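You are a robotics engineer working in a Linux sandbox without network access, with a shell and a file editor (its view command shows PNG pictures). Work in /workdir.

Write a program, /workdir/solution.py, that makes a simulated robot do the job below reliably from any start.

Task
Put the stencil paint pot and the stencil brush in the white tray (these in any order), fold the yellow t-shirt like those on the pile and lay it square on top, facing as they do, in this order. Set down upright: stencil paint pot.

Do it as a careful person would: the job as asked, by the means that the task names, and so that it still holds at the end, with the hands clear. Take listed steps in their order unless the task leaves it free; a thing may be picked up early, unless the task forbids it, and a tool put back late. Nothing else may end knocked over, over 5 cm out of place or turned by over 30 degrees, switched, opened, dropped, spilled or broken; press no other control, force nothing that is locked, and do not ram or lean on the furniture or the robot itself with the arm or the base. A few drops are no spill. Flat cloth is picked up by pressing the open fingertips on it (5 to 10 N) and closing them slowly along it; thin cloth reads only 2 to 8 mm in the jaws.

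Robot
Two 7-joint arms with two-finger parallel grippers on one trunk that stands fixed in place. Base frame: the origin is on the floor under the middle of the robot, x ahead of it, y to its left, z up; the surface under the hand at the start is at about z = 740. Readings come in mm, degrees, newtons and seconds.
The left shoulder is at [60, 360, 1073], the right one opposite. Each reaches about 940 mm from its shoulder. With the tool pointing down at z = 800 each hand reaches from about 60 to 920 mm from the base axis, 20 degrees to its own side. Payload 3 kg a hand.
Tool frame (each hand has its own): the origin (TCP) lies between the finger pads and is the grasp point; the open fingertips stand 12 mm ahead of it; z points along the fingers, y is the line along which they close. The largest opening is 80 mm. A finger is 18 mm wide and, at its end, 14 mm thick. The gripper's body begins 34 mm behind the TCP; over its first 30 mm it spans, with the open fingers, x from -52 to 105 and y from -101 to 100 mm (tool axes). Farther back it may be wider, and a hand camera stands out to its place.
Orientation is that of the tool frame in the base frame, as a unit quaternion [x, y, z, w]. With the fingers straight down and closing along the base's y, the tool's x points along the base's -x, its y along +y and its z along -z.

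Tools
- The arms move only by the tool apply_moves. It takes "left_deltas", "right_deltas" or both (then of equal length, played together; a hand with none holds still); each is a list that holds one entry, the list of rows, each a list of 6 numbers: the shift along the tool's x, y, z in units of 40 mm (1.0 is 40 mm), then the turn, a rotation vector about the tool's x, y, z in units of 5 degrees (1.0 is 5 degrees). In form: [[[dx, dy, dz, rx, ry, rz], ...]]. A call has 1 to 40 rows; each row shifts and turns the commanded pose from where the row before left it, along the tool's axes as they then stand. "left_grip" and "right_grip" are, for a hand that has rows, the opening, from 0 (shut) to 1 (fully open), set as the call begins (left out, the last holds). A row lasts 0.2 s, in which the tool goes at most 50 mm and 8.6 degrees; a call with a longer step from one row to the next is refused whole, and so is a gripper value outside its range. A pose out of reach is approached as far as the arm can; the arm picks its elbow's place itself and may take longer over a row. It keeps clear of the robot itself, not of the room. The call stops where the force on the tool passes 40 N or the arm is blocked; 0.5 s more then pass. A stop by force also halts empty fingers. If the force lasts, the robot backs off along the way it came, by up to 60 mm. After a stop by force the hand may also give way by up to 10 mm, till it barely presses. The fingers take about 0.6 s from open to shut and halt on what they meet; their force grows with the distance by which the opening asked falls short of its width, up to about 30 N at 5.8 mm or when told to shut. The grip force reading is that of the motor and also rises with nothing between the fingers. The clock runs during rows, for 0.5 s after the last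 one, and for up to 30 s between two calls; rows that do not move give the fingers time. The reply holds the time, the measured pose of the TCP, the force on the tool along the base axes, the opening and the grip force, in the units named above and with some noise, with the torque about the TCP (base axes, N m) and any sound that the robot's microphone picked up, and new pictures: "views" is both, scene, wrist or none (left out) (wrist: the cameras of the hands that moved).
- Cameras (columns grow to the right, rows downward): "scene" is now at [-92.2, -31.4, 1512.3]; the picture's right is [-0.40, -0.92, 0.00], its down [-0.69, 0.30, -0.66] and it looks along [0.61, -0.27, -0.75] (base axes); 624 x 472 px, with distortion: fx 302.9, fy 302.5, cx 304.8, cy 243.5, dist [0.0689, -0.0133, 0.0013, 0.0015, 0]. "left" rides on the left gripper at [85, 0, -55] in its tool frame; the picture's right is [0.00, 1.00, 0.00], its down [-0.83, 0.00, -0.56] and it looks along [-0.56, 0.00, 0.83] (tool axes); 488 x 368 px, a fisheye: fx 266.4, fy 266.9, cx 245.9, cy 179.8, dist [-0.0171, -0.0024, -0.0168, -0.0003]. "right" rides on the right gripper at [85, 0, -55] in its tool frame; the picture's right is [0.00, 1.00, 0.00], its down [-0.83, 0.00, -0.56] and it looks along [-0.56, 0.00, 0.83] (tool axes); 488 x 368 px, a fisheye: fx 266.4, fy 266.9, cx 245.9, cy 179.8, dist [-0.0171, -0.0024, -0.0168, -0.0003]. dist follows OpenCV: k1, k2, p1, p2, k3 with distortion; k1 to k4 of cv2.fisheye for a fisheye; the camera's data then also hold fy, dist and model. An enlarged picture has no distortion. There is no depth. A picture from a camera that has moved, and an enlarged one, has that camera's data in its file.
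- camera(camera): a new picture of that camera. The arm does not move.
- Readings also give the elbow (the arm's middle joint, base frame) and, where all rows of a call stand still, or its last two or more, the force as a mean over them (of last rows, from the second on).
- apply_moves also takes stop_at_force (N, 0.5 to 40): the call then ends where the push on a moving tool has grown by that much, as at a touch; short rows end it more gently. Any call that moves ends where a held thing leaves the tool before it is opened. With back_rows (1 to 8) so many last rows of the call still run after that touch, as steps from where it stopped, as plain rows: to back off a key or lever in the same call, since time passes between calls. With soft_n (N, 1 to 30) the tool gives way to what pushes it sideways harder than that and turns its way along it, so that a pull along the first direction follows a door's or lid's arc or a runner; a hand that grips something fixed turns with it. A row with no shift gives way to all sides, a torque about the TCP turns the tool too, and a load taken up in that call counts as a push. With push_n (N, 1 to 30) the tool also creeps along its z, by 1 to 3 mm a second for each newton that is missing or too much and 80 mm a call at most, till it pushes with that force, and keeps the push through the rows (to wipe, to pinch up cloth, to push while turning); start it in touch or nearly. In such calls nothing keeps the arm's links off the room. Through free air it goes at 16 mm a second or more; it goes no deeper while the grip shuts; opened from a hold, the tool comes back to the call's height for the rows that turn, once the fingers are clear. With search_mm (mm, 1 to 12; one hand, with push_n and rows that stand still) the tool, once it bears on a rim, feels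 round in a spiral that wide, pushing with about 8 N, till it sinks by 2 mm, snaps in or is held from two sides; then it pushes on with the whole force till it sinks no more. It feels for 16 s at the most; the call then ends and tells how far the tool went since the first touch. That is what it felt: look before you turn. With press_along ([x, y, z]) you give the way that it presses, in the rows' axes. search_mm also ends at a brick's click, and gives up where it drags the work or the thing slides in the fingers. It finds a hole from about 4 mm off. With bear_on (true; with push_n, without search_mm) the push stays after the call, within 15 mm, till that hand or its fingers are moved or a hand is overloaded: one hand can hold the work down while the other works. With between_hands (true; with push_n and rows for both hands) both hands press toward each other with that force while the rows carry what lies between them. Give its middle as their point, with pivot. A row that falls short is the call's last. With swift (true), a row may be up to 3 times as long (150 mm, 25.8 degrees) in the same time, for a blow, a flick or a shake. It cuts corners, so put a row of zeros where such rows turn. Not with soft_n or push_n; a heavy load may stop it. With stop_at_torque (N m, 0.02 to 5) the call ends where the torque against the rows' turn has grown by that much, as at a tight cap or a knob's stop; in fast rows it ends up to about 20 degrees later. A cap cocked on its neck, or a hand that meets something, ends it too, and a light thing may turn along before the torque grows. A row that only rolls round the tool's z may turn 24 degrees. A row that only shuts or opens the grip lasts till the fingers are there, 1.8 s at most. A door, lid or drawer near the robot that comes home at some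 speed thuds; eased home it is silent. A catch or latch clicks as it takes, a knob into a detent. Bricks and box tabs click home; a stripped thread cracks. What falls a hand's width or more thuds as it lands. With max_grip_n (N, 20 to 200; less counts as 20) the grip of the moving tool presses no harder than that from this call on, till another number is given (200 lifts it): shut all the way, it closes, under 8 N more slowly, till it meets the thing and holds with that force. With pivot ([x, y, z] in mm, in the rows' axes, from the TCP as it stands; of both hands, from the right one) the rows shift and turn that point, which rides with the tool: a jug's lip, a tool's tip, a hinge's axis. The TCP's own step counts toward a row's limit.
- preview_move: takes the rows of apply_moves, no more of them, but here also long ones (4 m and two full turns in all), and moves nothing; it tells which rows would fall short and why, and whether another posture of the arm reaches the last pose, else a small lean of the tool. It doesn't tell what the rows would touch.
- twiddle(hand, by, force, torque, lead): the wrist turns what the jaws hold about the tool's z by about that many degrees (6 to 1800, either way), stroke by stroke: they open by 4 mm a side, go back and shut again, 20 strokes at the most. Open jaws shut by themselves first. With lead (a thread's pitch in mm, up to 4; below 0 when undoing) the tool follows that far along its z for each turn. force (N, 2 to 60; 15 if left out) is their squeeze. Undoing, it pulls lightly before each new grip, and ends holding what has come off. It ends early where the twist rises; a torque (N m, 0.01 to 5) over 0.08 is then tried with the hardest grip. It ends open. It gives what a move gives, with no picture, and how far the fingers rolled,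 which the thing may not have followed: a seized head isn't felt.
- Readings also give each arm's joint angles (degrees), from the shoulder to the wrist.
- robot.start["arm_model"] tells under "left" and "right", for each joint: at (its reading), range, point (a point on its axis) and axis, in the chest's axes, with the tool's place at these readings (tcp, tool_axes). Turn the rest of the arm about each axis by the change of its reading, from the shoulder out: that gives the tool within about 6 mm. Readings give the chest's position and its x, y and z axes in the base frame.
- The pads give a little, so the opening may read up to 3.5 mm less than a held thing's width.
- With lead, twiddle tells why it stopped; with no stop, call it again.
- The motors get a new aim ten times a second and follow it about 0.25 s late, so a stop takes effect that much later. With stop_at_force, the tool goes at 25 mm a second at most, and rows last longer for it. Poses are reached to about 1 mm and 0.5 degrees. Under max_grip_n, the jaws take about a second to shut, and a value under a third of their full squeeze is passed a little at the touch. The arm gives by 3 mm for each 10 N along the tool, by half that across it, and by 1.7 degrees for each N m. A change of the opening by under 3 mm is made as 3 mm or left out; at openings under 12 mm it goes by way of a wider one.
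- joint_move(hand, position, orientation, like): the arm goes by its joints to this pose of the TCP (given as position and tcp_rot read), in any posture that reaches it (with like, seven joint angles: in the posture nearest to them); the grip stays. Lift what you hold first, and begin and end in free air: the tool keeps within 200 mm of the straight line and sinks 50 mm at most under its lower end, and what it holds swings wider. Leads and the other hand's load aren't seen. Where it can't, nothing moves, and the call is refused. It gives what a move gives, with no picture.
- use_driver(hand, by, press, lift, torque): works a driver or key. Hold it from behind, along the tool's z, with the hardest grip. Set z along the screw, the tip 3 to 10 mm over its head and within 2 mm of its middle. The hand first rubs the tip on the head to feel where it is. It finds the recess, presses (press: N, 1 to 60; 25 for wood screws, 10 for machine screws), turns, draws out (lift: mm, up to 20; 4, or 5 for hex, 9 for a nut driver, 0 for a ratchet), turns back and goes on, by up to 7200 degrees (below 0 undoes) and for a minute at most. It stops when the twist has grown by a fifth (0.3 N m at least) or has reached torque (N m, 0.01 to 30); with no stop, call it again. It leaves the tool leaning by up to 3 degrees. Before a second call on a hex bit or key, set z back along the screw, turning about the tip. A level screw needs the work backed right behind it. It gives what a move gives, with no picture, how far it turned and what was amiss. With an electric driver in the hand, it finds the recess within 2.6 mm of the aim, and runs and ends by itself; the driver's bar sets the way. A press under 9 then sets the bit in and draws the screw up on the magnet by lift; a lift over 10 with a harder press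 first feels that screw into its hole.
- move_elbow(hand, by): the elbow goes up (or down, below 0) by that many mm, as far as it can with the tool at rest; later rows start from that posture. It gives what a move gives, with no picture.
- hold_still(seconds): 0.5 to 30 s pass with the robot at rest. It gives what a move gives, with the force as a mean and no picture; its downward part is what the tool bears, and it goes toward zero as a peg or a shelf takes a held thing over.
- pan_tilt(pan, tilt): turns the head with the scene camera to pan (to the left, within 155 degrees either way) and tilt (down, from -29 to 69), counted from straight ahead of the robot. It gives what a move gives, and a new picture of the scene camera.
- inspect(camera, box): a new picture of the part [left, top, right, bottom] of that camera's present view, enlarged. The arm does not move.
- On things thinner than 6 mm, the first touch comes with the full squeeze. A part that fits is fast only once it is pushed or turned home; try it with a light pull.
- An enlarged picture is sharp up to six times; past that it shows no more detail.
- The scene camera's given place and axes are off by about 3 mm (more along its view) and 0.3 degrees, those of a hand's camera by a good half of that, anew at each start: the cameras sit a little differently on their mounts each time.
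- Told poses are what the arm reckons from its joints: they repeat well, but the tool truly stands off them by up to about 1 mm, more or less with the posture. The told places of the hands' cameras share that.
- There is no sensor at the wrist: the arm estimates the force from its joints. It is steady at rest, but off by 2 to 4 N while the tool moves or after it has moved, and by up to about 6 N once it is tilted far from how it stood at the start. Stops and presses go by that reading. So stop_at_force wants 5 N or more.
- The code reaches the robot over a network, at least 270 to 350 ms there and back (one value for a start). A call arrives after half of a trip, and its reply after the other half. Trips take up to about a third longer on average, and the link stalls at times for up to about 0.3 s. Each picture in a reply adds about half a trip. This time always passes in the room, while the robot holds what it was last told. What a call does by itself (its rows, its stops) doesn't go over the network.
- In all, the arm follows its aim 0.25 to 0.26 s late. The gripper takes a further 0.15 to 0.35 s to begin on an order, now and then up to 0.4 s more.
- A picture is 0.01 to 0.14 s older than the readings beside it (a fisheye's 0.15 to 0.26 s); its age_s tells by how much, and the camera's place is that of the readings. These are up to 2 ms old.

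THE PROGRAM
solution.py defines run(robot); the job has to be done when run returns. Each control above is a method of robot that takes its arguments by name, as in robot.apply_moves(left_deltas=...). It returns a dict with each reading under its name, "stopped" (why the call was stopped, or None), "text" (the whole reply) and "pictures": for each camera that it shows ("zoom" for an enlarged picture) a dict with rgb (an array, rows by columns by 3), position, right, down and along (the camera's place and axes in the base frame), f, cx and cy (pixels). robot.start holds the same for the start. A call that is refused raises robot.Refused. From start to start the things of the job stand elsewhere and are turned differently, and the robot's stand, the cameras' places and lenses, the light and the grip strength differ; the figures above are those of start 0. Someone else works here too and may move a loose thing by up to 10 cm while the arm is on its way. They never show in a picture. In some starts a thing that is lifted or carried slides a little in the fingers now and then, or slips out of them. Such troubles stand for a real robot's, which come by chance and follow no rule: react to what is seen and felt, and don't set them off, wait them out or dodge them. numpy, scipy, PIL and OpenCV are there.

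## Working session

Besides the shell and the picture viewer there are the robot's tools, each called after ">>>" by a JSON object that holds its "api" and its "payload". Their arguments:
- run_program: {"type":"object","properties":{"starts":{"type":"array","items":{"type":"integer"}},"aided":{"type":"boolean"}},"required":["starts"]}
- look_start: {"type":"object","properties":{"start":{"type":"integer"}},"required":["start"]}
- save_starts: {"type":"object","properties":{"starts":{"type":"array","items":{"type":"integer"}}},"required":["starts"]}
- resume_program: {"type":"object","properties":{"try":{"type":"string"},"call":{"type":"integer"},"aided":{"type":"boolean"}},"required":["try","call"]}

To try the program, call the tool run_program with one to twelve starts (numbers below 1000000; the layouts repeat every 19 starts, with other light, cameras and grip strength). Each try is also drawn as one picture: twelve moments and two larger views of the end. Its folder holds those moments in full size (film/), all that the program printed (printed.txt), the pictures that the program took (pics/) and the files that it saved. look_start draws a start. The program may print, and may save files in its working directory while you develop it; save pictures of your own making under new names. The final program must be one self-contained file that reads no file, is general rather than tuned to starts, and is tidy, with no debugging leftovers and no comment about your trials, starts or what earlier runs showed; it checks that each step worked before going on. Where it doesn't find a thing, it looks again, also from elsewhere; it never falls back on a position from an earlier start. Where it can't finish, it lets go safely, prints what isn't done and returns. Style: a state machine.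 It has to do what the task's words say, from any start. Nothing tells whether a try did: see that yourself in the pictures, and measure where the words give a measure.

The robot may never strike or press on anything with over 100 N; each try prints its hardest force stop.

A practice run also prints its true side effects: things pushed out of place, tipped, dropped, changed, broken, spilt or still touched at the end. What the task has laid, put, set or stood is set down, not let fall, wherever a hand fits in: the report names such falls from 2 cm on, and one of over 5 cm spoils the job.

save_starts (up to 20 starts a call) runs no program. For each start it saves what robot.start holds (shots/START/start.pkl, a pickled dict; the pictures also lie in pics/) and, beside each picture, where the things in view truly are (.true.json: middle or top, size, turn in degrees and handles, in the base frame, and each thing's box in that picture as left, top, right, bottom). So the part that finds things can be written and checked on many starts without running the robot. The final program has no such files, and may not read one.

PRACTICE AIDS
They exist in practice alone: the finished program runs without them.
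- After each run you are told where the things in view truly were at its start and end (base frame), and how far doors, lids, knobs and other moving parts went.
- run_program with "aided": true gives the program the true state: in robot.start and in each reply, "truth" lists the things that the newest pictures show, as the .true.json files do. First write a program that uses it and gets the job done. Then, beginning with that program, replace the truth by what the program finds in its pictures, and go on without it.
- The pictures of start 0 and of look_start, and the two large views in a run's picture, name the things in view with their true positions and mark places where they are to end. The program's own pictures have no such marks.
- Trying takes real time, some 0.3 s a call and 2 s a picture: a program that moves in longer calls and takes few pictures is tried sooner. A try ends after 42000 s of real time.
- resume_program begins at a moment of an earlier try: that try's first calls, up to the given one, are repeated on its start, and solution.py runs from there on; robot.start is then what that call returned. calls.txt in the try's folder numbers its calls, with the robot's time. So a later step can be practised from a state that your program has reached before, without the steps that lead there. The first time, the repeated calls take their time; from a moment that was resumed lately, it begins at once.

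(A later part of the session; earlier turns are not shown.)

```bash
cd /workdir; cat dev/p5_job.py | tail -n +420; cat dev/p4_fold.py
```

```text
        self.draw(hold(10, 775), hold(10, 815), step=28)
        reply = self.draw(*[hold(u, CLOTH_Z + dz) for u, dz in ((10, 205), (60, 200), (120, 175))], step=28, views='wrist')
        collar_end = both_sides_folded(*self.strip_sizes[:2], SHIRT_LENGTH)[1:-1]
        collar_end = [(280, collar_end[0][1])] + collar_end + [(280, collar_end[-1][1])]
        strip = strip.moved(self.strip_sizes[2] - SHIRT_LENGTH - HEM_DRAG, 0)
        fit = Fit(self.views(reply, *HANDS), 'cloth', TABLE + 7, strip, lambda: collar_end, reaches=(45, 25, 12, 12))
        strip = fit.frame if fit.agreement > 0.4 else strip
        end = SHIRT_LENGTH - 33
        self.draw(hold(end - 95, CLOTH_Z + 140), hold(end - 35, CLOTH_Z + 80, lean=5), hold(end, CLOTH_Z + 24, lean=10), step=28)
        self.release(16)
        self.shirt, self.begin_again = strip.moved(SHIRT_LENGTH - FOLDED[0] / 2, 0), self.check_fold
        arms.move(hold(end + 30, CLOTH_Z + 18, lean=10), step=15)      # wipes the pinched creases out
        arms.move(hold(end + 35, CLOTH_Z + 60, lean=10), hold(end + 15, 880, 78), hold(end - 60, 970, 130))
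        for h in HANDS:
            arms.untwist(h)
        arms.move(dict(left=LEFT_PARKED))
        return self.check_fold

    def look_at_folded(self):
        """Measure the folded shirt on the table."""
        easiest = self.arms.easiest_yaw('right', self.shirt.origin)
        for z, turn in ((1025, 0), (1100, -60), (1100, 60)):
            view = self.look_down('right', self.shirt.origin, z, easiest + turn, grip=OPEN)
            fit = find_folded([view.without(self.pile.place(rectangle(FOLDED)), PILE_TOP)], self.shirt)
            if fit:
                self.shirt, self.size = fit.frame, fit.sizes
                return
        raise Trouble('the folded t-shirt was not found')

    def check_fold(self):
        self.look_at_folded()
        if np.abs(self.size - FOLDED).max() > 40:
            raise Trouble('the t-shirt did not fold to the size of those on the pile')
        self.to_do = self.to_do[-1:]
        outline = self.shirt.place(rectangle(self.size))
        self.pile = self.look_at_pile(self.pile, outline) or self.search_pile(outline)
        self.tow_start, self.tow_way = plan_tow(self.arms, self.shirt, self.size[0], self.pile, self.tray, self.table_edge)
        return self.line_up

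    # -------- onto the pile

    def line_up(self):
        """Slide and turn the folded shirt to where its way onto the pile begins."""
        arms, now, goal = self.arms, self.shirt, self.tow_start
        if now.near(goal, 15, 5):
            return self.turn_over
        way, turn = goal.origin - now.origin, wrap(goal.angle - now.angle)
        beyond_reach = np.clip(arms.radius('right', goal.origin) - 765, 0, 50)
        lead = unit(way) * min(length(way) / 5, 25) - arms.outward('right', goal.origin) * beyond_reach
        press = Frame((0, 0), now.angle + turn / 2).local(lead)
        frames = [now.toward(goal, share) for share in np.linspace(0, 1, 2 + int(abs(turn) / 15))]
        self.slide([pose(frame.place(press), CLOTH_Z + 10, frame.angle) for frame in frames], opening=OPEN)
        self.shirt = goal
        self.look_at_folded()
        return self.line_up

    @staticmethod
    def at_edge(frame, u, z, lean=0):
        """The right hand's pose on the shirt's lower edge, which runs across the frame's u."""
        return dict(right=pose(frame(u, 0), z, frame.angle + 90, lean * frame.u))

    def turn_over(self):
        """Draw the lower edge over the collar in a low arc, which rolls the shirt face up."""
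        arms, at = self.arms, self.at_edge
        edge, end = self.shirt.moved(EDGE_INSET - self.size[0] / 2, 0), self.size[0] - EDGE_INSET + ROLL
        arms.move(at(edge, 0, 850, 6), at(edge, 0, CLOTH_Z + 10, 6), grip=45)
        self.pinch(['right'], 45)
        self.draw(at(edge, 0, 775, 6), at(edge, 15, TABLE + 85), step=25)
        self.begin_again = self.give_up_tow
        arc = ((70, 130, 0), (150, 150, -5), (250, 150, -10), (330, 132, -15), (end, 80, -15))
        reply = self.draw(*[at(edge, u, TABLE + z, lean) for u, z, lean in arc], step=25, views='wrist')
        behind = Map(self.views(reply, 'right'), edge.moved(end, 0), (-180, -160), (-60, 20), TABLE + 10)
        if behind['table'].sum() > behind['cloth'].sum():      # the collar is still tucked under
            self.draw(at(edge, end - 60, TABLE + 175, -10), at(edge, end - 30, TABLE + 150, -10),
                      at(edge, end + 10, TABLE + 80, -15), step=25)
        return self.tow

    def give_up_tow(self):
        raise Trouble('the t-shirt was lost on its way to the pile')

    def tow(self):
        """Draw the shirt over the table and onto the pile, lifting its edge clear of the pile's."""
        arms, at, end = self.arms, self.at_edge, self.tow_way[-1]

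        def height(frame):
            to_pile = box_distance(self.pile, FOLDED, frame(-20, np.linspace(-92, 92, 7))).min()
            return min(np.interp(to_pile, [25, 90], [PILE_TOP + 80, TABLE + 70]),
                       PILE_TOP + np.interp(length(frame.origin - end.origin), [0, 30, 150], [30, 47, 80]))

        self.draw(*[at(frame, 0, height(frame), -15) for frame in self.tow_way], step=28)
        self.release(30)
        self.begin_again = self.check_pile
        arms.move(at(end, 12, PILE_TOP + 70, -10), at(end, 0, 950))
        return self.check_pile

    def check_pile(self):
        view = self.look_down('right', self.pile.origin, 1050, grip=OPEN)
        flower, area = middle_of([view], 'red', self.pile, 170, PILE_TOP + 22)
        outline = Fit([view], 'cloth', PILE_TOP, self.pile, folded, FOLDED, reaches=(35, 20, 12))
        overhang = box_distance(self.pile, FOLDED, outline.frame.place(outline.corners)).max()
        if area < 2000 or length(self.pile.local(flower) - PRINT_ON_PILE) > 25 or overhang > 25:
            raise Trouble('the t-shirt does not lie square on the pile')
        self.to_do.clear()
        return None


def run(robot):
    Job(robot).run()


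# ---------------------------------------------------------------- planning for the tray

CARRY_HEIGHT = 51.0              # of an item's foot over the table: clear of the tray's rim


def tray_walls(tray):
    return np.array([[x, y, 4.0, TRAY_RIM] for x, y in along_outline(tray.place(rectangle(np.subtract(TRAY, 8))))[0]])


def room_for(part, size, bottom, xy, obstacles):
    """How far a box, placed at each xy, stays from the obstacles that reach up to its bottom."""
    obstacles = obstacles[obstacles[:, 3] > bottom - 2]
    distances = box_distance(part, size, obstacles[:, :2] - np.asarray(xy)[..., None, :]) - obstacles[:, 2]
    return distances.min(-1, initial=99.0)


def hand_room(xy, z, yaw, opening, obstacles):
    """How far the jaws and the body of a hand that points down stay from the obstacles."""
    hand = Frame((0, 0), yaw)
    return np.minimum(room_for(hand, (18, opening + 30), z - 12, xy, obstacles),
                      room_for(hand.moved(-26, 0), (157, 202), z + 34, xy, obstacles))


def plan_grip(arms, found, obstacles, liked_yaw):
    """The pose and the opening to take an item with, and the room that leaves."""
    item, frame, width = found.item, found.frame, 2 * found.item.radius
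    easiest = arms.easiest_yaw('left', frame.origin)
    if found.upright:           # for want of room by its very top
        grips = [(pose(frame.origin, z, yaw), dislike + 0.01 * abs(yaw - liked_yaw))
                 for z, dislike in ((found.hold, 0), (found.top + 2, 9)) for yaw in easiest + np.arange(-135, 136, 15)]
    else:                       # with the camera at its top if it has to be stood up; for want of room off its middle
        yaw = easiest + wrap(frame.angle + 180 - easiest, 360 if item.must_stand else 180)
        grips = [(pose(frame(u, 0), found.hold, yaw), 0.4 * abs(u)) for u in (0, 8, -8, 15, -15)]
    plans = []
    for grip, dislike in grips:
        for spare in (34, 22, 12):
            room = hand_room(grip[:2], grip[2], grip[3], width + spare, obstacles)
            plans.append((min(room, 8) + 0.1 * spare - dislike, grip, width + spare, room))
    return max(plans, key=lambda plan: plan[0])[1:]


def plan_spot(arms, held, tray, others):
    """Where in the tray to set an item, and the hand's yaw: with room to let go, and for the other item."""
    spots = tray(*np.meshgrid(np.arange(-48, 49, 4), np.arange(-36, 37, 4))).reshape(-1, 2)
    obstacles = np.r_[tray_walls(tray), others]
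    z = held.hold - held.floor + TRAY_FLOOR
    easiest = arms.easiest_yaw('left', tray.origin)
    side = heading(80 if held.item is BRUSH else -100)      # the tall brush goes to the side away from the shirt
    liking = 0.1 * (spots - tray.origin) @ side - 0.3 * np.maximum(arms.radius('left', spots) - 785, 0)
    plans = []
    for yaw in easiest + np.arange(-135, 136, 15):
        body = room_for(Frame((0, 0), yaw), (2 * held.extent[-1], 0), TRAY_FLOOR, spots, obstacles) - held.item.radius
        room = np.minimum(body, hand_room(spots, z, yaw, 2 * held.item.radius + 12, obstacles))
        merit = np.minimum(room, 12) + liking - 0.01 * abs(yaw - easiest)
        plans.append((merit.max(), spots[merit.argmax()], yaw))
    return max(plans, key=lambda plan: plan[0])[1:]


def plan_way(arms, start, spot, radius, obstacles):
    """A point to carry an item by, so that it passes clear of what stands taller than it is carried."""
    points = np.r_[[(start + spot) / 2], spot + 110 * heading(np.arange(0, 360, 15)).T]
    shares = np.linspace(0, 1, 25)[:, None, None]
    path = np.r_[start + shares * (points - start), points + shares * (spot - points)]
    room = room_for(Frame((0, 0), 0), (0, 0), TABLE + CARRY_HEIGHT - 15, path, obstacles) - radius
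    detour = length(points - start) + length(spot - points) + 5 * np.maximum(arms.radius('left', points) - 800, 0)
    return points[np.argmax(np.minimum(room, 30).sum(0) - 0.05 * detour + 10 * np.minimum(room.min(0), 10))]


# ---------------------------------------------------------------- planning the folds

CLOTH_Z = TABLE + 16             # TCP height with the fingertips just over flat cloth
LIFT_LINE = 95.0                 # the first fold runs this far from the shirt's middle line
HEM_HOLD, SHOULDER_HOLD = 18.0, 403.0
LAID_LINE = -62.0                # where the hands end, across the shirt, when it lies on its face
SIDE_HOLDS = {'left': (16.0, 156.0), 'right': (318.0, 230.0)}
HEM_SPREAD = 70.0                # the hands hold the hem this far to each side
HEM_DRAG = 118.0                 # lifting the hem draws the shirt this far toward the hands
NEAREST, FARTHEST = 410.0, 782.0  # from its shoulder, a hand with the fingers straight down


def reach_margin(arms, hand, xy):
    r = arms.radius(hand, xy)
    return np.minimum(r - NEAREST, FARTHEST - r)


def plan_slide(arms, shirt, pile, tray, table_edge):
    """Where to press on the shirt and how far to draw it, so that both hands reach their holds."""
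    edge = along_outline(shirt.place(SHIRT), spacing=20)[0]
    holds = {'left': shirt(HEM_HOLD, LIFT_LINE), 'right': shirt(SHOULDER_HOLD, LIFT_LINE)}
    if min(reach_margin(arms, h, holds[h]) for h in HANDS) > -5:
        return None
    plans = []
    for slant in range(-20, 31, 5):
        way = -heading(shirt.angle - slant)
        press = shirt(25, 215 * np.tan(np.radians(slant)))      # in line with the shirt's middle
        for distance in range(20, 300, 10):
            swept = edge + np.linspace(20, distance, 8)[:, None, None] * way
            room = min(box_distance(pile, FOLDED, swept).min(), box_distance(tray, TRAY, swept).min(),
                       swept[..., 0].min() - table_edge + 25)
            reach = min(reach_margin(arms, h, holds[h] + distance * way) for h in HANDS)
            merit = 2 * min(reach, 10) + min(room, 25) - 0.1 * distance - 0.2 * abs(slant)
            plans.append((merit, press, distance * way))
    return max(plans, key=lambda plan: plan[0])[1:]


def plan_lay(arms, pile, tray, obstacles, table_edge):
    """The frame to lay the shirt in, from which every later hold is in reach and clear."""
    holds = [('left', HEM_HOLD, LAID_LINE), ('right', SHOULDER_HOLD, LAID_LINE),
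             ('left', *SIDE_HOLDS['left']), ('right', *SIDE_HOLDS['right']), ('right', 325, -30),
             ('left', 10, HEM_SPREAD), ('right', 10, -HEM_SPREAD), ('right', 225 - HEM_DRAG, 0),
             ('left', 410 - HEM_DRAG, HEM_SPREAD), ('right', 410 - HEM_DRAG, -HEM_SPREAD)]
    cloth = along_outline(one_side_folded(95, 95), spacing=30)[0]
    origins = np.stack(np.meshgrid(np.arange(250, 620, 10), np.arange(-250, 320, 10)), -1).reshape(-1, 2)
    plans = []
    for angle in range(-90, -25, 5):
        axes = Frame((0, 0), angle)
        edge = origins[:, None] + axes.place(cloth)
        margins = [reach_margin(arms, h, origins + axes(u, v)) for h, u, v in holds]
        margins += [box_distance(pile, FOLDED, edge).min(1) - 30, box_distance(tray, TRAY, edge).min(1) - 25,
                    edge[..., 0].min(1) - table_edge - 20]
        margins += [hand_room(origins + axes(*SIDE_HOLDS[h]), CLOTH_Z, angle + turn, 42, obstacles) - 8
                    for h, turn in (('left', 0), ('right', 180))]
        merit = np.minimum(np.min(margins, 0), 20) - 0.1 * abs(angle + 55)
        plans.append((merit.max(), Frame(origins[merit.argmax()], angle)))
    return max(plans, key=lambda plan: plan[0])[1]



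# ---------------------------------------------------------------- planning the way onto the pile

EDGE_INSET = 12.0                # the hand holds the folded shirt this far inside its lower edge
ROLL = 215.0                     # turned over, that edge has come this far beyond the collar
TOW_LEAD = 165.0                 # the hand runs this far ahead of where the drawn shirt bears on the table
TOW_REACH = 878.0
# The hand's way and heading in the pile's frame: in over its far left corner, then square along it.
ONTO_PILE = [(147, 70, -97), (138, 20, -101), (122, -25, -109), (95, -45, -121), (65, -45, -140),
             (30, -27, -160), (-30, -4, -176), (-70, 0, -180), (-96, 0, -180)]


def plan_tow(arms, shirt, along, pile, tray, table_edge):
    """The frame from which to turn the folded shirt over, and the hand's frames from there to the pile.

    The shirt trails the hand like a cart, so its own way is an arc that ends square to the pile's left side.
    """
    def reachable(xy, limit=TOW_REACH):
        return xy - arms.outward('right', xy) * max(0, arms.radius('right', xy) - limit)

    last = reachable(pile(165, 285), TOW_REACH - 18)
    last = Frame(last, bearing(reachable(pile(150, 120)) - last))
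    plans = []
    for radius in (200, 300, 450):
        for turn in range(-30, 95, 5):
            side = radius if turn >= 0 else -radius
            arc = [last.moved(0, -side, t).moved(0, side) for t in np.linspace(turn, 0, 2 + abs(turn) * radius // 1000)]
            hand = [frame.moved(TOW_LEAD, 0) for frame in arc]
            for straight in (0, 60, 120):
                start = hand[0].moved(-straight - ROLL - along / 2 - 8, 0)
                swept = np.r_[along_outline(start.moved(130, 0).place(rectangle((along + 260, 190))), spacing=30)[0],
                              [frame(0, 100) for frame in hand]]
                margin = min(0, box_distance(tray, TRAY, swept).min() - 25, swept[:, 0].min() - table_edge,
                             reach_margin(arms, 'right', start(vec(0, -along / 2), 0)).min(),
                             TOW_REACH + 2 - max(arms.radius('right', frame.origin) for frame in hand))
                effort = 0.03 * length(start.origin - shirt.origin) + 0.1 * abs(start.angle - shirt.angle)
                plans.append((3 * margin - effort - 60 * abs(turn) / radius, start, hand))
    _, start, hand = max(plans, key=lambda plan: plan[0])
    return start, hand[1:] + [Frame(reachable(pile(u, v)), pile.angle + turn) for u, v, turn in ONTO_PILE]
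```

```bash
cd /workdir; cat dev/p2_see.py dev/p3_find.py
```

```text
# ---------------------------------------------------------------- pictures

def convex_cover(mask):
    points = cv2.findNonZero(cv2.erode(mask.astype('u1'), np.ones((5, 5))))
    cover = np.zeros(mask.shape, 'u1')
    return (cover if points is None else cv2.fillConvexPoly(cover, cv2.convexHull(points), 1)) > 0


class View:
    """A picture sorted by colour. Colours count relative to the table's, which takes out the light."""

    def __init__(self, picture, on_hand=False):
        self.picture = picture
        self.position = np.array(picture['position'], float)
        rgb = np.log(cv2.GaussianBlur(picture['rgb'].astype('f4'), (0, 0), 0.7) + 4)
        tone = np.dstack([rgb[..., 0] - rgb[..., 1], rgb[..., 2] - rgb[..., 1], rgb[..., 1]])
        rows, columns = np.indices(tone.shape[:2])
        self.clear = np.ones(tone.shape[:2], bool)
        if on_hand:         # leave out the dark corners and the fingers
            self.clear = (np.hypot(columns - picture['cx'], rows - picture['cy']) < 0.97 * picture['f']) \
                & (rows < picture['cy'] + 0.22 * picture['f'])
        teal = self.clear & (tone[..., 0] < -0.17) & (tone[..., 1] > -0.3)
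        reference = np.median(tone[teal], 0) if teal.sum() > 300 else vec(-0.3, -0.1, np.median(rgb[..., 1]))
        red, blue, light = np.moveaxis(tone - reference, -1, 0)
        masks = dict(
            table=(red < 0.24) & (blue > -0.3) & (red - blue < 0.5) & (red < 0.14 - blue),
            yellow=(blue < -0.27) & (red > 0.2) & (red < 0.85),
            red=(red >= 0.85) | (red + 2 * np.minimum(blue, 0) > 0.58),
            wood=(red > 0.36) & (red < 0.85) & (blue < -0.12) & (red > -1.1 * blue),
            white=(red > 0.2) & (red < 0.55) & (np.abs(blue) < 0.12) & (light > -0.5))
        masks['wood'] &= convex_cover(masks['table'] & self.clear)     # the room has wood in it too
        masks['cloth'] = masks['yellow'] | masks['red']
        masks['seen'] = self.clear
        self.masks = {name: (mask & self.clear).astype('f4') for name, mask in masks.items()}

    def project(self, points):
        """The column and row at which points show; far outside the picture where they don't."""
        p = self.picture
        x, y, z = ((points - self.position) @ np.asarray(p[axis]) for axis in ('right', 'down', 'along'))
        k = p.get('dist', np.zeros(5))
        if p.get('model') == 'fisheye':
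            r = np.hypot(x, y) + 1e-9
            t = np.arctan2(r, z)
            scale = t * np.polyval([k[3], k[2], k[1], k[0], 1], t * t) / r
            a, b, ahead = x * scale, y * scale, t < 1.2
        else:
            x, y = x / np.maximum(z, 1), y / np.maximum(z, 1)
            r2 = x * x + y * y
            scale = np.polyval([k[4], k[1], k[0], 1], r2)
            a = x * scale + 2 * k[2] * x * y + k[3] * (r2 + 2 * x * x)
            b = y * scale + 2 * k[3] * x * y + k[2] * (r2 + 2 * y * y)
            ahead = (z > 1) & (r2 < 2.5)
        return (np.where(ahead, p['cx'] + p['f'] * a, -999), np.where(ahead, p['cy'] + p.get('fy', p['f']) * b, -999))

    def sample(self, name, points):
        """How much of a colour shows at each point, from 0 to 1."""
        column, row = self.project(points)
        return ndimage.map_coordinates(self.masks[name], [row, column], order=1)

    def without(self, outline, top):
        """This view less what shows of a thing with that outline, from the table up to its top."""
        hidden = np.zeros(self.clear.shape, 'f4')
        for z in np.linspace(TABLE, top, 12):
            pixels = np.stack(self.project(at_height(along_outline(outline)[0], z)), -1)
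            pixels = pixels[pixels[:, 0] > -999].round().astype('i4')
            if len(pixels) > 2:
                cv2.fillPoly(hidden, [pixels], 1)
        view = copy.copy(self)
        view.masks = {name: mask * (1 - cv2.dilate(hidden, np.ones((5, 5)))) for name, mask in self.masks.items()}
        return view

    def weight(self, points):
        """Near and steep views measure best."""
        d = self.position - points
        return d[..., 2] / length(d) * 400 / np.maximum(length(d), 300)


class Map:
    """What some views show of a level plane, as a grid over a frame's axes."""

    def __init__(self, views, frame, u_range, v_range, z, cell=4.0):
        self.frame, self.cell = frame, cell
        self.u, self.v = np.meshgrid(np.arange(*u_range, cell), np.arange(*v_range, cell), indexing='ij')
        self.xy = frame(self.u, self.v)
        self.views, self.points = views, at_height(self.xy, z)

    def __getitem__(self, name):
        """How much of a colour shows in each cell; the better views count more."""
        weights = [view.weight(self.points) ** 3 for view in self.views]
        total = sum(w * view.sample('seen', self.points) for w, view in zip(weights, self.views))
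        return sum(w * view.sample(name, self.points) for w, view in zip(weights, self.views)) / (total + 1e-9)

    def best_place(self, gain, outline, angles, margin=0):
        """The frame in which an outline covers the most gain, and its mean gain there.

        With a margin, gain in a band that wide round the outline counts against it.
        """
        half = int(length(np.asarray(outline, float)).max() / self.cell) + margin + 2
        padded = cv2.copyMakeBorder(gain.astype('f4'), *[half] * 4, cv2.BORDER_CONSTANT, value=0)
        best = (-np.inf, None)
        for angle in angles:
            corners = Frame((0, 0), angle - self.frame.angle).place(outline)[:, ::-1] / self.cell + half
            inside = cv2.fillPoly(np.zeros((2 * half + 1,) * 2, 'f4'), [corners.round().astype('i4')], 1)
            band = cv2.dilate(inside, np.ones((2 * margin + 1,) * 2)) - inside
            score = cv2.matchTemplate(padded, inside - band, cv2.TM_CCORR) / inside.sum()
            where = np.unravel_index(score.argmax(), score.shape)
            if score[where] > best[0]:
                best = (score[where], Frame(self.xy[where], angle))
        return best[1], best[0]


def edge_offsets(view, colour, points, normals, z, reach):
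    """How far along each normal a colour gives way to the table, and where that was seen."""
    steps = np.arange(-reach - 8, reach + 8.5)
    line = at_height(points[:, None] + steps[:, None] * normals[:, None], z)
    inner = ndimage.uniform_filter1d(view.sample(colour, line), 7, axis=1)[:, 4:-12]
    outer = ndimage.uniform_filter1d(view.sample('table', line), 7, axis=1)[:, 12:-4]
    score = inner + outer - 0.1 * np.abs(steps[8:-8]) / reach
    best = score.argmax(1)
    return steps[8:-8][best], (np.minimum(inner, outer)[np.arange(len(best)), best] > 0.55)


class Fit:
    """An outline laid onto the edges that the views show.

    shape(*sizes) gives its corners; the frame and the sizes are adjusted. `agreement` is the share
    of the outline that has an edge within 8 mm.
    """

    def __init__(self, views, colour, z, frame, shape, sizes=(), reaches=(45, 25, 12, 12)):
        x = guess = np.r_[frame.origin, frame.angle, sizes]
        counts = along_outline(shape(*sizes))[2]

        def outline(x):
            return along_outline(Frame(x[:2], x[2]).place(shape(*x[3:])), counts)[:2]

        for reach in reaches:
            points, normals = outline(x)
            found = [edge_offsets(view, colour, points, normals, z, reach) for view in views]
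            offsets = np.array([offset for offset, _ in found])
            weights = np.array([seen * view.weight(at_height(points, z)) for view, (_, seen) in zip(views, found)])

            def misfit(y):
                shift = ((outline(y)[0] - points) * normals).sum(1)
                return np.r_[((shift - offsets) * weights).ravel(), 0.05 * (y - guess)]

            x = optimize.least_squares(misfit, x, loss='cauchy', f_scale=reach / 4, max_nfev=20).x
        self.frame, self.sizes = Frame(x[:2], x[2]), x[3:]
        self.corners = shape(*self.sizes)
        self.agreement = ((weights > 0) & (np.abs(offsets) < 8)).any(0).mean()


# ---------------------------------------------------------------- finding the rigid things

LEFT_HALF = (Frame((0, 0), 0), (260, 980), (-320, 560))


def around(xy, reach):
    return Frame(xy, 0), (-reach, reach), (-reach, reach)


def first_found(results):
    return next((result for result in results if result is not None), None)


class Shape:
    """A rigid thing in one attitude: convex parts in its own frame, each in its colour or not."""

    def __init__(self, colour, parts, upright=True):
        self.colour, self.parts, self.upright = colour, parts, upright
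        self.middle = np.concatenate([points for points, _ in parts[2:] or parts]).mean(0)

    def mask(self, view, frame, floor):
        """Where its colour would show in a picture."""
        parts = [(np.c_[frame.place(p[:, :2]), p[:, 2] + floor], coloured) for p, coloured in self.parts]
        mask = np.zeros(view.clear.shape, 'u1')
        for points, coloured in sorted(parts, key=lambda part: -length(part[0].mean(0) - view.position)):
            pixels = np.stack(view.project(points), -1)
            if pixels.min() > -999:
                cv2.fillConvexPoly(mask, cv2.convexHull((16 * pixels).astype('i4')), int(coloured), shift=4)
        return mask

    def fit(self, view, starts, floor):
        """The frame in which it matches best, the match in pixels, and the match per pixel."""
        gain = 1.3 * view.masks[self.colour] - 0.3 * view.masks['seen'] - 0.7 * view.masks['table']

        def mismatch(x):
            mask = self.mask(view, Frame(x[:2], x[2]), floor)
            return -cv2.mean(gain, mask)[0] * cv2.countNonZero(mask)

        x = min((np.r_[frame.origin, frame.angle] for frame in starts), key=mismatch)
        for stride in (8, 3):
            options = dict(initial_simplex=np.r_[[x], x + stride * np.eye(3)], xatol=0.3, fatol=99)
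            x = optimize.minimize(mismatch, x, method='Nelder-Mead', options=options).x
        frame = Frame(x[:2], x[2])
        return frame, -mismatch(x), cv2.mean(gain, self.mask(view, frame, floor))[0]


class Item:
    """A round thing to put in the tray, given by its radius at some heights and where it has its colour."""

    def __init__(self, name, colour, profile, plain_part, hold, must_stand):
        self.name, self.hold, self.must_stand = name, hold, must_stand
        self.length, self.radius = profile[-1][0], max(r for _, r in profile)
        circle = heading(np.arange(0, 360, 20)).T
        rings = [at_height(r * circle, h) for h, r in profile]
        parts = [(np.r_[a, b], i != plain_part) for i, (a, b) in enumerate(zip(rings, rings[1:]))]
        self.standing = Shape(colour, parts)
        self.lying = Shape(colour, [(p[:, ::-1] + (-self.length / 2, 0, self.radius), c) for p, c in parts], False)


BRUSH = Item('stencil brush', 'wood', [(0, 13.5), (22, 12.5), (38, 11), (54, 9.5), (72, 12.5), (84, 6)],
             plain_part=1, hold=68, must_stand=False)
POT = Item('stencil paint pot', 'red', [(0, 20), (11.5, 20.5), (30.5, 20.5), (52, 21)],
           plain_part=1, hold=42, must_stand=True)
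TRAY_SHAPE = Shape('white', [(np.concatenate([at_height(along_outline(rounded(TRAY))[0], z) for z in (0, 40)]), True)])


class Found:
    """Where an item stands or lies; lying, the frame's u runs from its foot to its top."""

    def __init__(self, item, upright, frame, floor):
        self.item, self.upright, self.frame, self.floor = item, upright, frame, floor
        self.top = floor + (item.length if upright else 2 * item.radius)
        self.hold = floor + (item.hold if upright else max(item.radius + 2, 19))
        self.extent = [0.0] if upright else np.linspace(-1, 1, 5) * (item.length / 2 - 0.7 * item.radius)

    def obstacles(self):
        """Rows of x, y, radius and top that cover it."""
        return np.array([[*self.frame(u, 0), self.item.radius, self.top] for u in self.extent])

    def as_wanted(self, tray):
        return box_distance(tray, TRAY, self.frame.origin) < -12 and (self.upright or not self.item.must_stand)


def without_near_walls(view, tray):
    """The view less the walls that hide what is in the tray."""
    for side, (along, across) in enumerate((TRAY, TRAY[::-1]) * 2):
        wall = tray.moved(0, 0, 90 * side).moved(along / 2 - 2, 0)
        if wall.local(view.position[:2])[0] > 0:
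            view = view.without(wall.place(rectangle((5, across))), TRAY_RIM)
    return view


def find_item(view, item, tray, region):
    """The item at whichever patch of its colour it matches best, standing or lying; or None."""
    level = TABLE + item.length / 2
    plane = Map([view], *region, level, cell=3.0)
    patches, count = ndimage.label(plane[item.standing.colour] > 0.5)
    sizes = np.bincount(patches.ravel())[1:] * plane.cell ** 2
    fits = []
    for patch in [i + 1 for i in np.argsort(-sizes) if 150 < sizes[i] < 9000][:4]:
        ray = np.r_[plane.xy[patches == patch].mean(0), level] - view.position
        for shape, angles in ((item.standing, [0]), (item.lying, range(0, 360, 20))):
            xy = (view.position + ray * (TABLE + shape.middle[2] - view.position[2]) / ray[2])[:2]
            floor = TRAY_FLOOR if box_distance(tray, TRAY, xy) < 0 else TABLE
            starts = [Frame(xy + (dx, dy), angle).moved(-shape.middle[0], 0) for angle in angles
                      for dx, dy in ((0, 0), (7, 0), (-7, 0), (0, 7), (0, -7))]
            frame, match, quality = shape.fit(view if floor == TABLE else without_near_walls(view, tray), starts, floor)
            if quality > 0.3:
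                fits.append((match * (1.1 if shape.upright else 1), Found(item, shape.upright, frame, floor)))
    return max(fits, key=lambda fit: fit[0])[1] if fits else None


def find_tray(view, region):
    plane = Map([view], *region, TRAY_RIM - 10, cell=5.0)
    rough, _ = plane.best_place(plane['white'] - plane['table'], rectangle(TRAY), range(-90, 90, 10), margin=4)
    fits = [TRAY_SHAPE.fit(view, [rough.moved(0, 0, turn)], TABLE) for turn in (0, 90)]
    frame, _, quality = max(fits, key=lambda fit: fit[1])
    return frame if quality > 0.3 else None


def find_table_edge(view):
    """How far ahead the table begins."""
    plane = Map([view], Frame((0, 0), 0), (100, 450), (-200, 330), TABLE, cell=5.0)
    table = plane['table'] > 0.5
    return np.median(plane.u[table.argmax(0), 0][table.any(0)]) if table.any() else None


# ---------------------------------------------------------------- finding the shirts

ROOM = (Frame((0, 0), 0), (200, 1150), (-1100, 500))
PILE_EDGE_Z = PILE_TOP - 20
PRINT_ON_PILE = (-66.0, -3.0)    # the flower, from the middle of a folded shirt
PRINT_ON_SHIRT = (264.0, 0.0)    # the flower, from the hem of the flat shirt


def folded(along, across):
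    """Outline of a folded shirt about its middle, with the collar at +u."""
    a, b = along / 2, across / 2
    half = [(-a, b - 14), (14 - a, b), (a - 24, b), (a, 54), (a - 12, 0)]
    return half + mirrored(half[:-1])


def one_side_folded(at_hem, at_shoulder):
    """Outline of the shirt on its face, with the side at -v folded in."""
    return SHIRT_HALF + [(448, -54), (435, -72), (428, -at_shoulder), (0, -at_hem)]


def both_sides_folded(at_hem, at_shoulder, along):
    top = [(u + along - SHIRT_LENGTH, v) for u, v in [(428, at_shoulder / 2)] + SHIRT_HALF[-3:]]
    return [(0, at_hem / 2)] + top + mirrored(top[:-1]) + [(0, -at_hem / 2)]


def middle_of(views, colour, frame, half_size, z):
    """The middle and the area of a colour within a square."""
    plane = Map(views, frame, (-half_size, half_size), (-half_size, half_size), z, cell=2.0)
    share = plane[colour]
    return (share[..., None] * plane.xy).sum((0, 1)) / (share.sum() + 1e-9), share.sum() * plane.cell ** 2


def find_shirt(views):
    """The frame of the shirt, if it lies flat."""
    plane = Map(views, *ROOM, TABLE + 2, cell=6.0)
    rough, _ = plane.best_place(plane['cloth'] - plane['table'], SHIRT, range(-180, 180, 6))
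    fit = Fit(views, 'cloth', TABLE + 2, rough, lambda: SHIRT)
    return fit.frame if fit.agreement > 0.6 else None


def lies_as(plane, outline):
    """Whether cloth and table show on the right sides of an outline in the plane's frame."""
    contour = np.array(outline, 'f4')
    depth = np.vectorize(lambda u, v: cv2.pointPolygonTest(contour, (u, v), True))(plane.u, plane.v)
    wrong = plane['table'][depth > 8].sum() + plane['yellow'][depth < -8].sum()
    return wrong * plane.cell ** 2 < 700


def find_folded(views, expected):
    """The fit of the folded shirt on the table, near where it is expected; or None."""
    plane = Map(views, *around(expected.origin, 260), TABLE + 14)
    angles = expected.angle + np.arange(-60, 61, 4)
    rough, _ = plane.best_place(plane['cloth'] - plane['table'], folded(*FOLDED), angles, margin=2)
    fit = Fit(views, 'cloth', TABLE + 14, rough, folded, FOLDED, reaches=(25, 12, 12))
    return fit if fit.agreement > 0.55 else None


def spot_pile(views):
    """The rough place of the pile, in views from which the loose shirt is left out."""
    plane = Map(views, *ROOM, PILE_EDGE_Z, cell=8.0)
    frame, score = plane.best_place(plane['cloth'] - plane['table'], rectangle(FOLDED), range(-90, 90, 10), margin=2)
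    return frame if score > 0.3 else None


def measure_pile(views, rough):
    """The frame of the pile's top shirt, with u toward its collar; the print lies at the other end."""
    flower, area = middle_of(views, 'red', rough, 170, PILE_TOP)
    if area < 2000:
        return None
    plane = Map(views, Frame(flower, 0), (-260, 260), (-260, 260), PILE_EDGE_Z)
    gain = plane['cloth'] - plane['table']
    frames = [Frame(flower, angle).moved(*np.negative(PRINT_ON_PILE)) for angle in range(-180, 180, 6)]
    frame = max(frames, key=lambda f: gain[box_distance(f, FOLDED, plane.xy) < 0].sum())
    fit = Fit(views, 'cloth', PILE_EDGE_Z, frame, lambda: folded(*FOLDED), reaches=(25, 12, 12))
    return fit.frame if fit.agreement > 0.55 else None
```

```bash
cd /workdir; cat dev/w_log.py dev/build.sh dev/lg.sh dev/t24.py dev/vt.py dev/st.py; ls runs/021_start144 runs/021_start144/pics | head -150; nproc; free -g
```

```text
# ---- development wrapper
import os, time, traceback
T0 = time.time(); LOG = open('log.txt', 'w'); START = int(os.getcwd().split('start')[-1]); TRUTH = {}
def log(*a): print(*[np.round(x, 1) if isinstance(x, (np.ndarray, float)) else x for x in a], file=LOG, flush=True)
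def fr(F): return f'{F.origin.round(1)} {F.angle:.1f}'
_call = Arms.call
def call(s, name, **k):
    rep = _call(s, name, **k); st = s.state; s.n = getattr(s, 'n', 0)+1
    for t in rep.get('truth', None) or []: TRUTH[t['name']+(str(int(t['centre'][2] > 760)) if 'folded' in t['name'] else '')] = t
    hs = [h for h in HANDS if h+'_deltas' in k or k.get('hand') == h]
    log('  ', s.n, name[:5], 't', st['t'], 'w%.0f' % (time.time()-T0), *[f"| {h[0]} {' '.join('%.0f' % x for x in s.pose(h))} F{st[h+'_contact_force'][2]} gap {st[h+'_finger_gap']} q {np.round(st[h+'_joint angles'])[[0, 1, 2, 4, 5]].astype(int)} el {np.round(st[h+'_elbow'][1:]).astype(int)}" for h in hs], 'STOP '+rep['stopped'][:70] if rep.get('stopped') else '', *rep.get('pictures', {}))
    for l in rep['text'].split('\n'):
        if any(w in l for w in ('reach', 'short', 'sound', 'heard')): log('   NOTE', l)
    return rep
Arms.call = call
_fit = Fit.__init__
def fit_init(s, *a, **k): _fit(s, *a, **k); log('   fit', fr(s.frame), s.sizes, 'agree %.2f' % s.agreement)
Fit.__init__ = fit_init
_find = find_item
def find_item(view, item, *a):
    f = _find(view, item, *a); t = TRUTH.get(item.name)
    log('   item', item.name, f and (f.upright, fr(f.frame)), 'truth', t and (t['centre'], t['tilt']), 'ERR %.1f' % length(f.frame.origin-t['centre'][:2]) if f and t else '')
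    return f
def wrap_state(name):
    inner = getattr(Job, name)
    def state(s):
        log('STATE', name)
        try: nxt = inner(s)
        except (Setback, Trouble) as e: log('RAISED', repr(e)); log('TRUTH', TRUTH.get('yellow t-shirt')); raise
        if name == 'check_first_side': log('FIT A', fr(s.shirt))
        if name == 'check_second_side': log('FIT B', fr(s.strip))
        if name == 'check_fold': log('FIT package', fr(s.shirt)); log('pile', fr(s.pile)); log('tow start', fr(s.tow_start))
        if name == 'check_tray': log('tray', fr(s.tray), TRUTH.get('white tray', {}).get('centre'))
        if name in ('check_second_side', 'check_fold', 'line_up', 'check_pile'): log('TRUTH', TRUTH.get('yellow t-shirt'))
        return HOOK(s, name, nxt)
    state.__name__ = name; setattr(Job, name, state)
for _n in 'look_around look_for_item pick_up roll_clear stand_up put_in_tray check_tray prepare_fold draw_nearer fold_first_side check_first_side fold_second_side check_second_side fold_hem check_fold line_up turn_over tow check_pile'.split(): wrap_state(_n)
def HOOK(s, name, nxt): return nxt
def run(robot):
    try: Job(robot).run()
    except Exception as e: log(traceback.format_exc()); print('ERROR', repr(e)[:100])
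#!/bin/bash
cd /workdir/dev; cat p0_head.py p1_arms.py p2_see.py p3_find.py p4_fold.py p5_job.py "$@" > ../solution.py
#!/bin/bash
# lg.sh RUN START [from-pattern]: compact log
sed -n "/${3:-.}/,\$p" /workdir/runs/$1_start$2/log.txt | sed 's/ q \[[^]]*\] el \[[^]]*\]//g; s/ w[0-9]* / /; s/apply //; s/stencil //; s/paint //; s/stopped in //; s/ (left hand)//; s/ (right hand)//; s/the force on the tool/force/; s/^ *//' | cut -c1-${W:-125}
# final state sheet: ortho of last right picture in the pile frame
from st import *
import sys
run=sys.argv[1]; ims=[]
for d in sorted(glob.glob(f'/workdir/runs/{run}_*')):
    if len(sys.argv)>2 and d.split('start')[-1] not in sys.argv[2:]: continue
    F=fits(d).get('pile')
    if F is None: continue
    P=sorted(glob.glob(d+'/pics/*_right.png'))
    im=ortho([P[-1]],F,-165,165,-150,150,800,res=1.0)
    ims.append(label(outline(im,rectangle(FOLDED),165,150),d.split('start')[-1]))
sheet(ims,4 if len(ims)>6 else 3,w=330)
import json,glob,sys,time
from PIL import Image
src=''.join(open(f'/workdir/dev/{n}.py').read() for n in ('p0_head','p1_arms','p2_see','p3_find','p4_fold'))
DBG=0
exec(src)
def load(path):
    d=json.load(open(path.replace('.png','.json'))); d['rgb']=np.array(Image.open(path).convert('RGB')); return d
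def view(path): return View(load(path), on_hand=('left.png' in path or 'right.png' in path))
def labels(v):
    o=np.zeros(v.clear.shape+(3,),'u1')
    for n,c in (('seen',(90,90,90)),('table',(0,110,110)),('yellow',(255,220,0)),('wood',(170,90,30)),('red',(255,0,0)),('white',(255,255,255))): o[v.masks[n]>0]=c
    return o
def draw(v,pts,z,im=None,c=(255,0,255)):
    im=v.picture['rgb'].copy() if im is None else im
    a,b=v.project(at_height(pts,z) if np.shape(pts)[-1]==2 else pts)
    for x,y in zip(a.ravel(),b.ravel()): cv2.circle(im,(int(round(x)),int(round(y))),1,c,-1)
    return im
def sheet(ims,cols,out='/tmp/m.png',w=488):
    ims=[cv2.resize(i,(w,int(i.shape[0]*w/i.shape[1])),interpolation=cv2.INTER_AREA if i.shape[1]>w else cv2.INTER_CUBIC) for i in ims]; h=max(i.shape[0] for i in ims)
    W=np.zeros((h*((len(ims)+cols-1)//cols),w*cols,3),'u1')
    for k,i in enumerate(ims): W[(k//cols)*h:(k//cols)*h+i.shape[0],(k%cols)*w:(k%cols+1)*w]=i
    Image.fromarray(W).save(out)
def tframe(t):
    c = np.array(t['own_corners'])[:, :2]; h = (c[0]+c[1])/2
    return Frame(h, bearing(np.array(t['neck'][:2])-h))
from vt import *
import re
def ortho(paths,F,u0,u1,v0,v1,z,res=1.0):
    vs=[view(p) for p in paths]
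    U,Vv=np.meshgrid(np.arange(u1,u0,-res),np.arange(v1,v0,-res),indexing='ij'); P=at_height(F(U,Vv),z)
    out=np.zeros(U.shape+(3,),'u1'); best=np.zeros(U.shape)
    for v in vs:
        a,b=v.project(P); w=v.weight(P)*(v.sample('seen',P)>0.5)
        im=cv2.remap(v.picture['rgb'],a.astype('f4'),b.astype('f4'),cv2.INTER_CUBIC); im=np.clip(im*(165/np.percentile(v.picture['rgb'][...,1],90)),0,255).astype('u1')
        out[w>best]=im[w>best]; best=np.maximum(best,w)
    return out
def fits(d):
    o={}
    for l in open(d+'/log.txt'):
        m=re.match(r'(?:FIT )?(\w+) \[ *(\S+) +(\S+?) *\] (\S+)',l)
        if m and (l.startswith('FIT') or l.startswith('pile')): o[m[1]]=Frame((float(m[2]),float(m[3])),float(m[4]))
    return o
def label(im,t): im=im.copy(); cv2.putText(im,t,(3,14),0,0.5,(255,255,255),1); return im
def outline(im,corners,u1,v1,res=1.0):
    cv2.polylines(im,[np.array([((v1-v)/res,(u1-u)/res) for u,v in corners]).round().astype('i4')],True,(255,0,255),1); return im
runs/021_start144:
calls.txt
film
film.png
log.txt
pics
printed.txt
solution.py

runs/021_start144/pics:
000_left.json
000_left.png
000_right.json
000_right.png
000_scene.json
000_scene.png
001_left.json
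001_left.png
001_right.json
001_right.png
001_scene.json
001_scene.png
002_left.json
002_left.png
004_left.json
004_left.png
009_left.json
009_left.png
016_left.json
016_left.png
017_left.json
017_left.png
019_left.json
019_left.png
024_left.json
024_left.png
031_left.json
031_left.png
032_left.json
032_left.png
032_right.json
032_right.png
032_scene.json
032_scene.png
033_right.json
033_right.png
041_left.json
041_left.png
041_right.json
041_right.png
041_scene.json
041_scene.png
042_left.json
042_left.png
042_right.json
042_right.png
055_left.json
055_left.png
055_right.json
055_right.png
066_left.json
066_left.png
066_right.json
066_right.png
074_left.json
074_left.png
074_right.json
074_right.png
083_right.json
083_right.png
085_right.json
085_right.png
091_right.json
091_right.png
098_right.json
098_right.png
103_right.json
103_right.png
2
               total        used        free      shared  buff/cache   available
Mem:               3           0           3           0           0           3
Swap:              0           0           0
```

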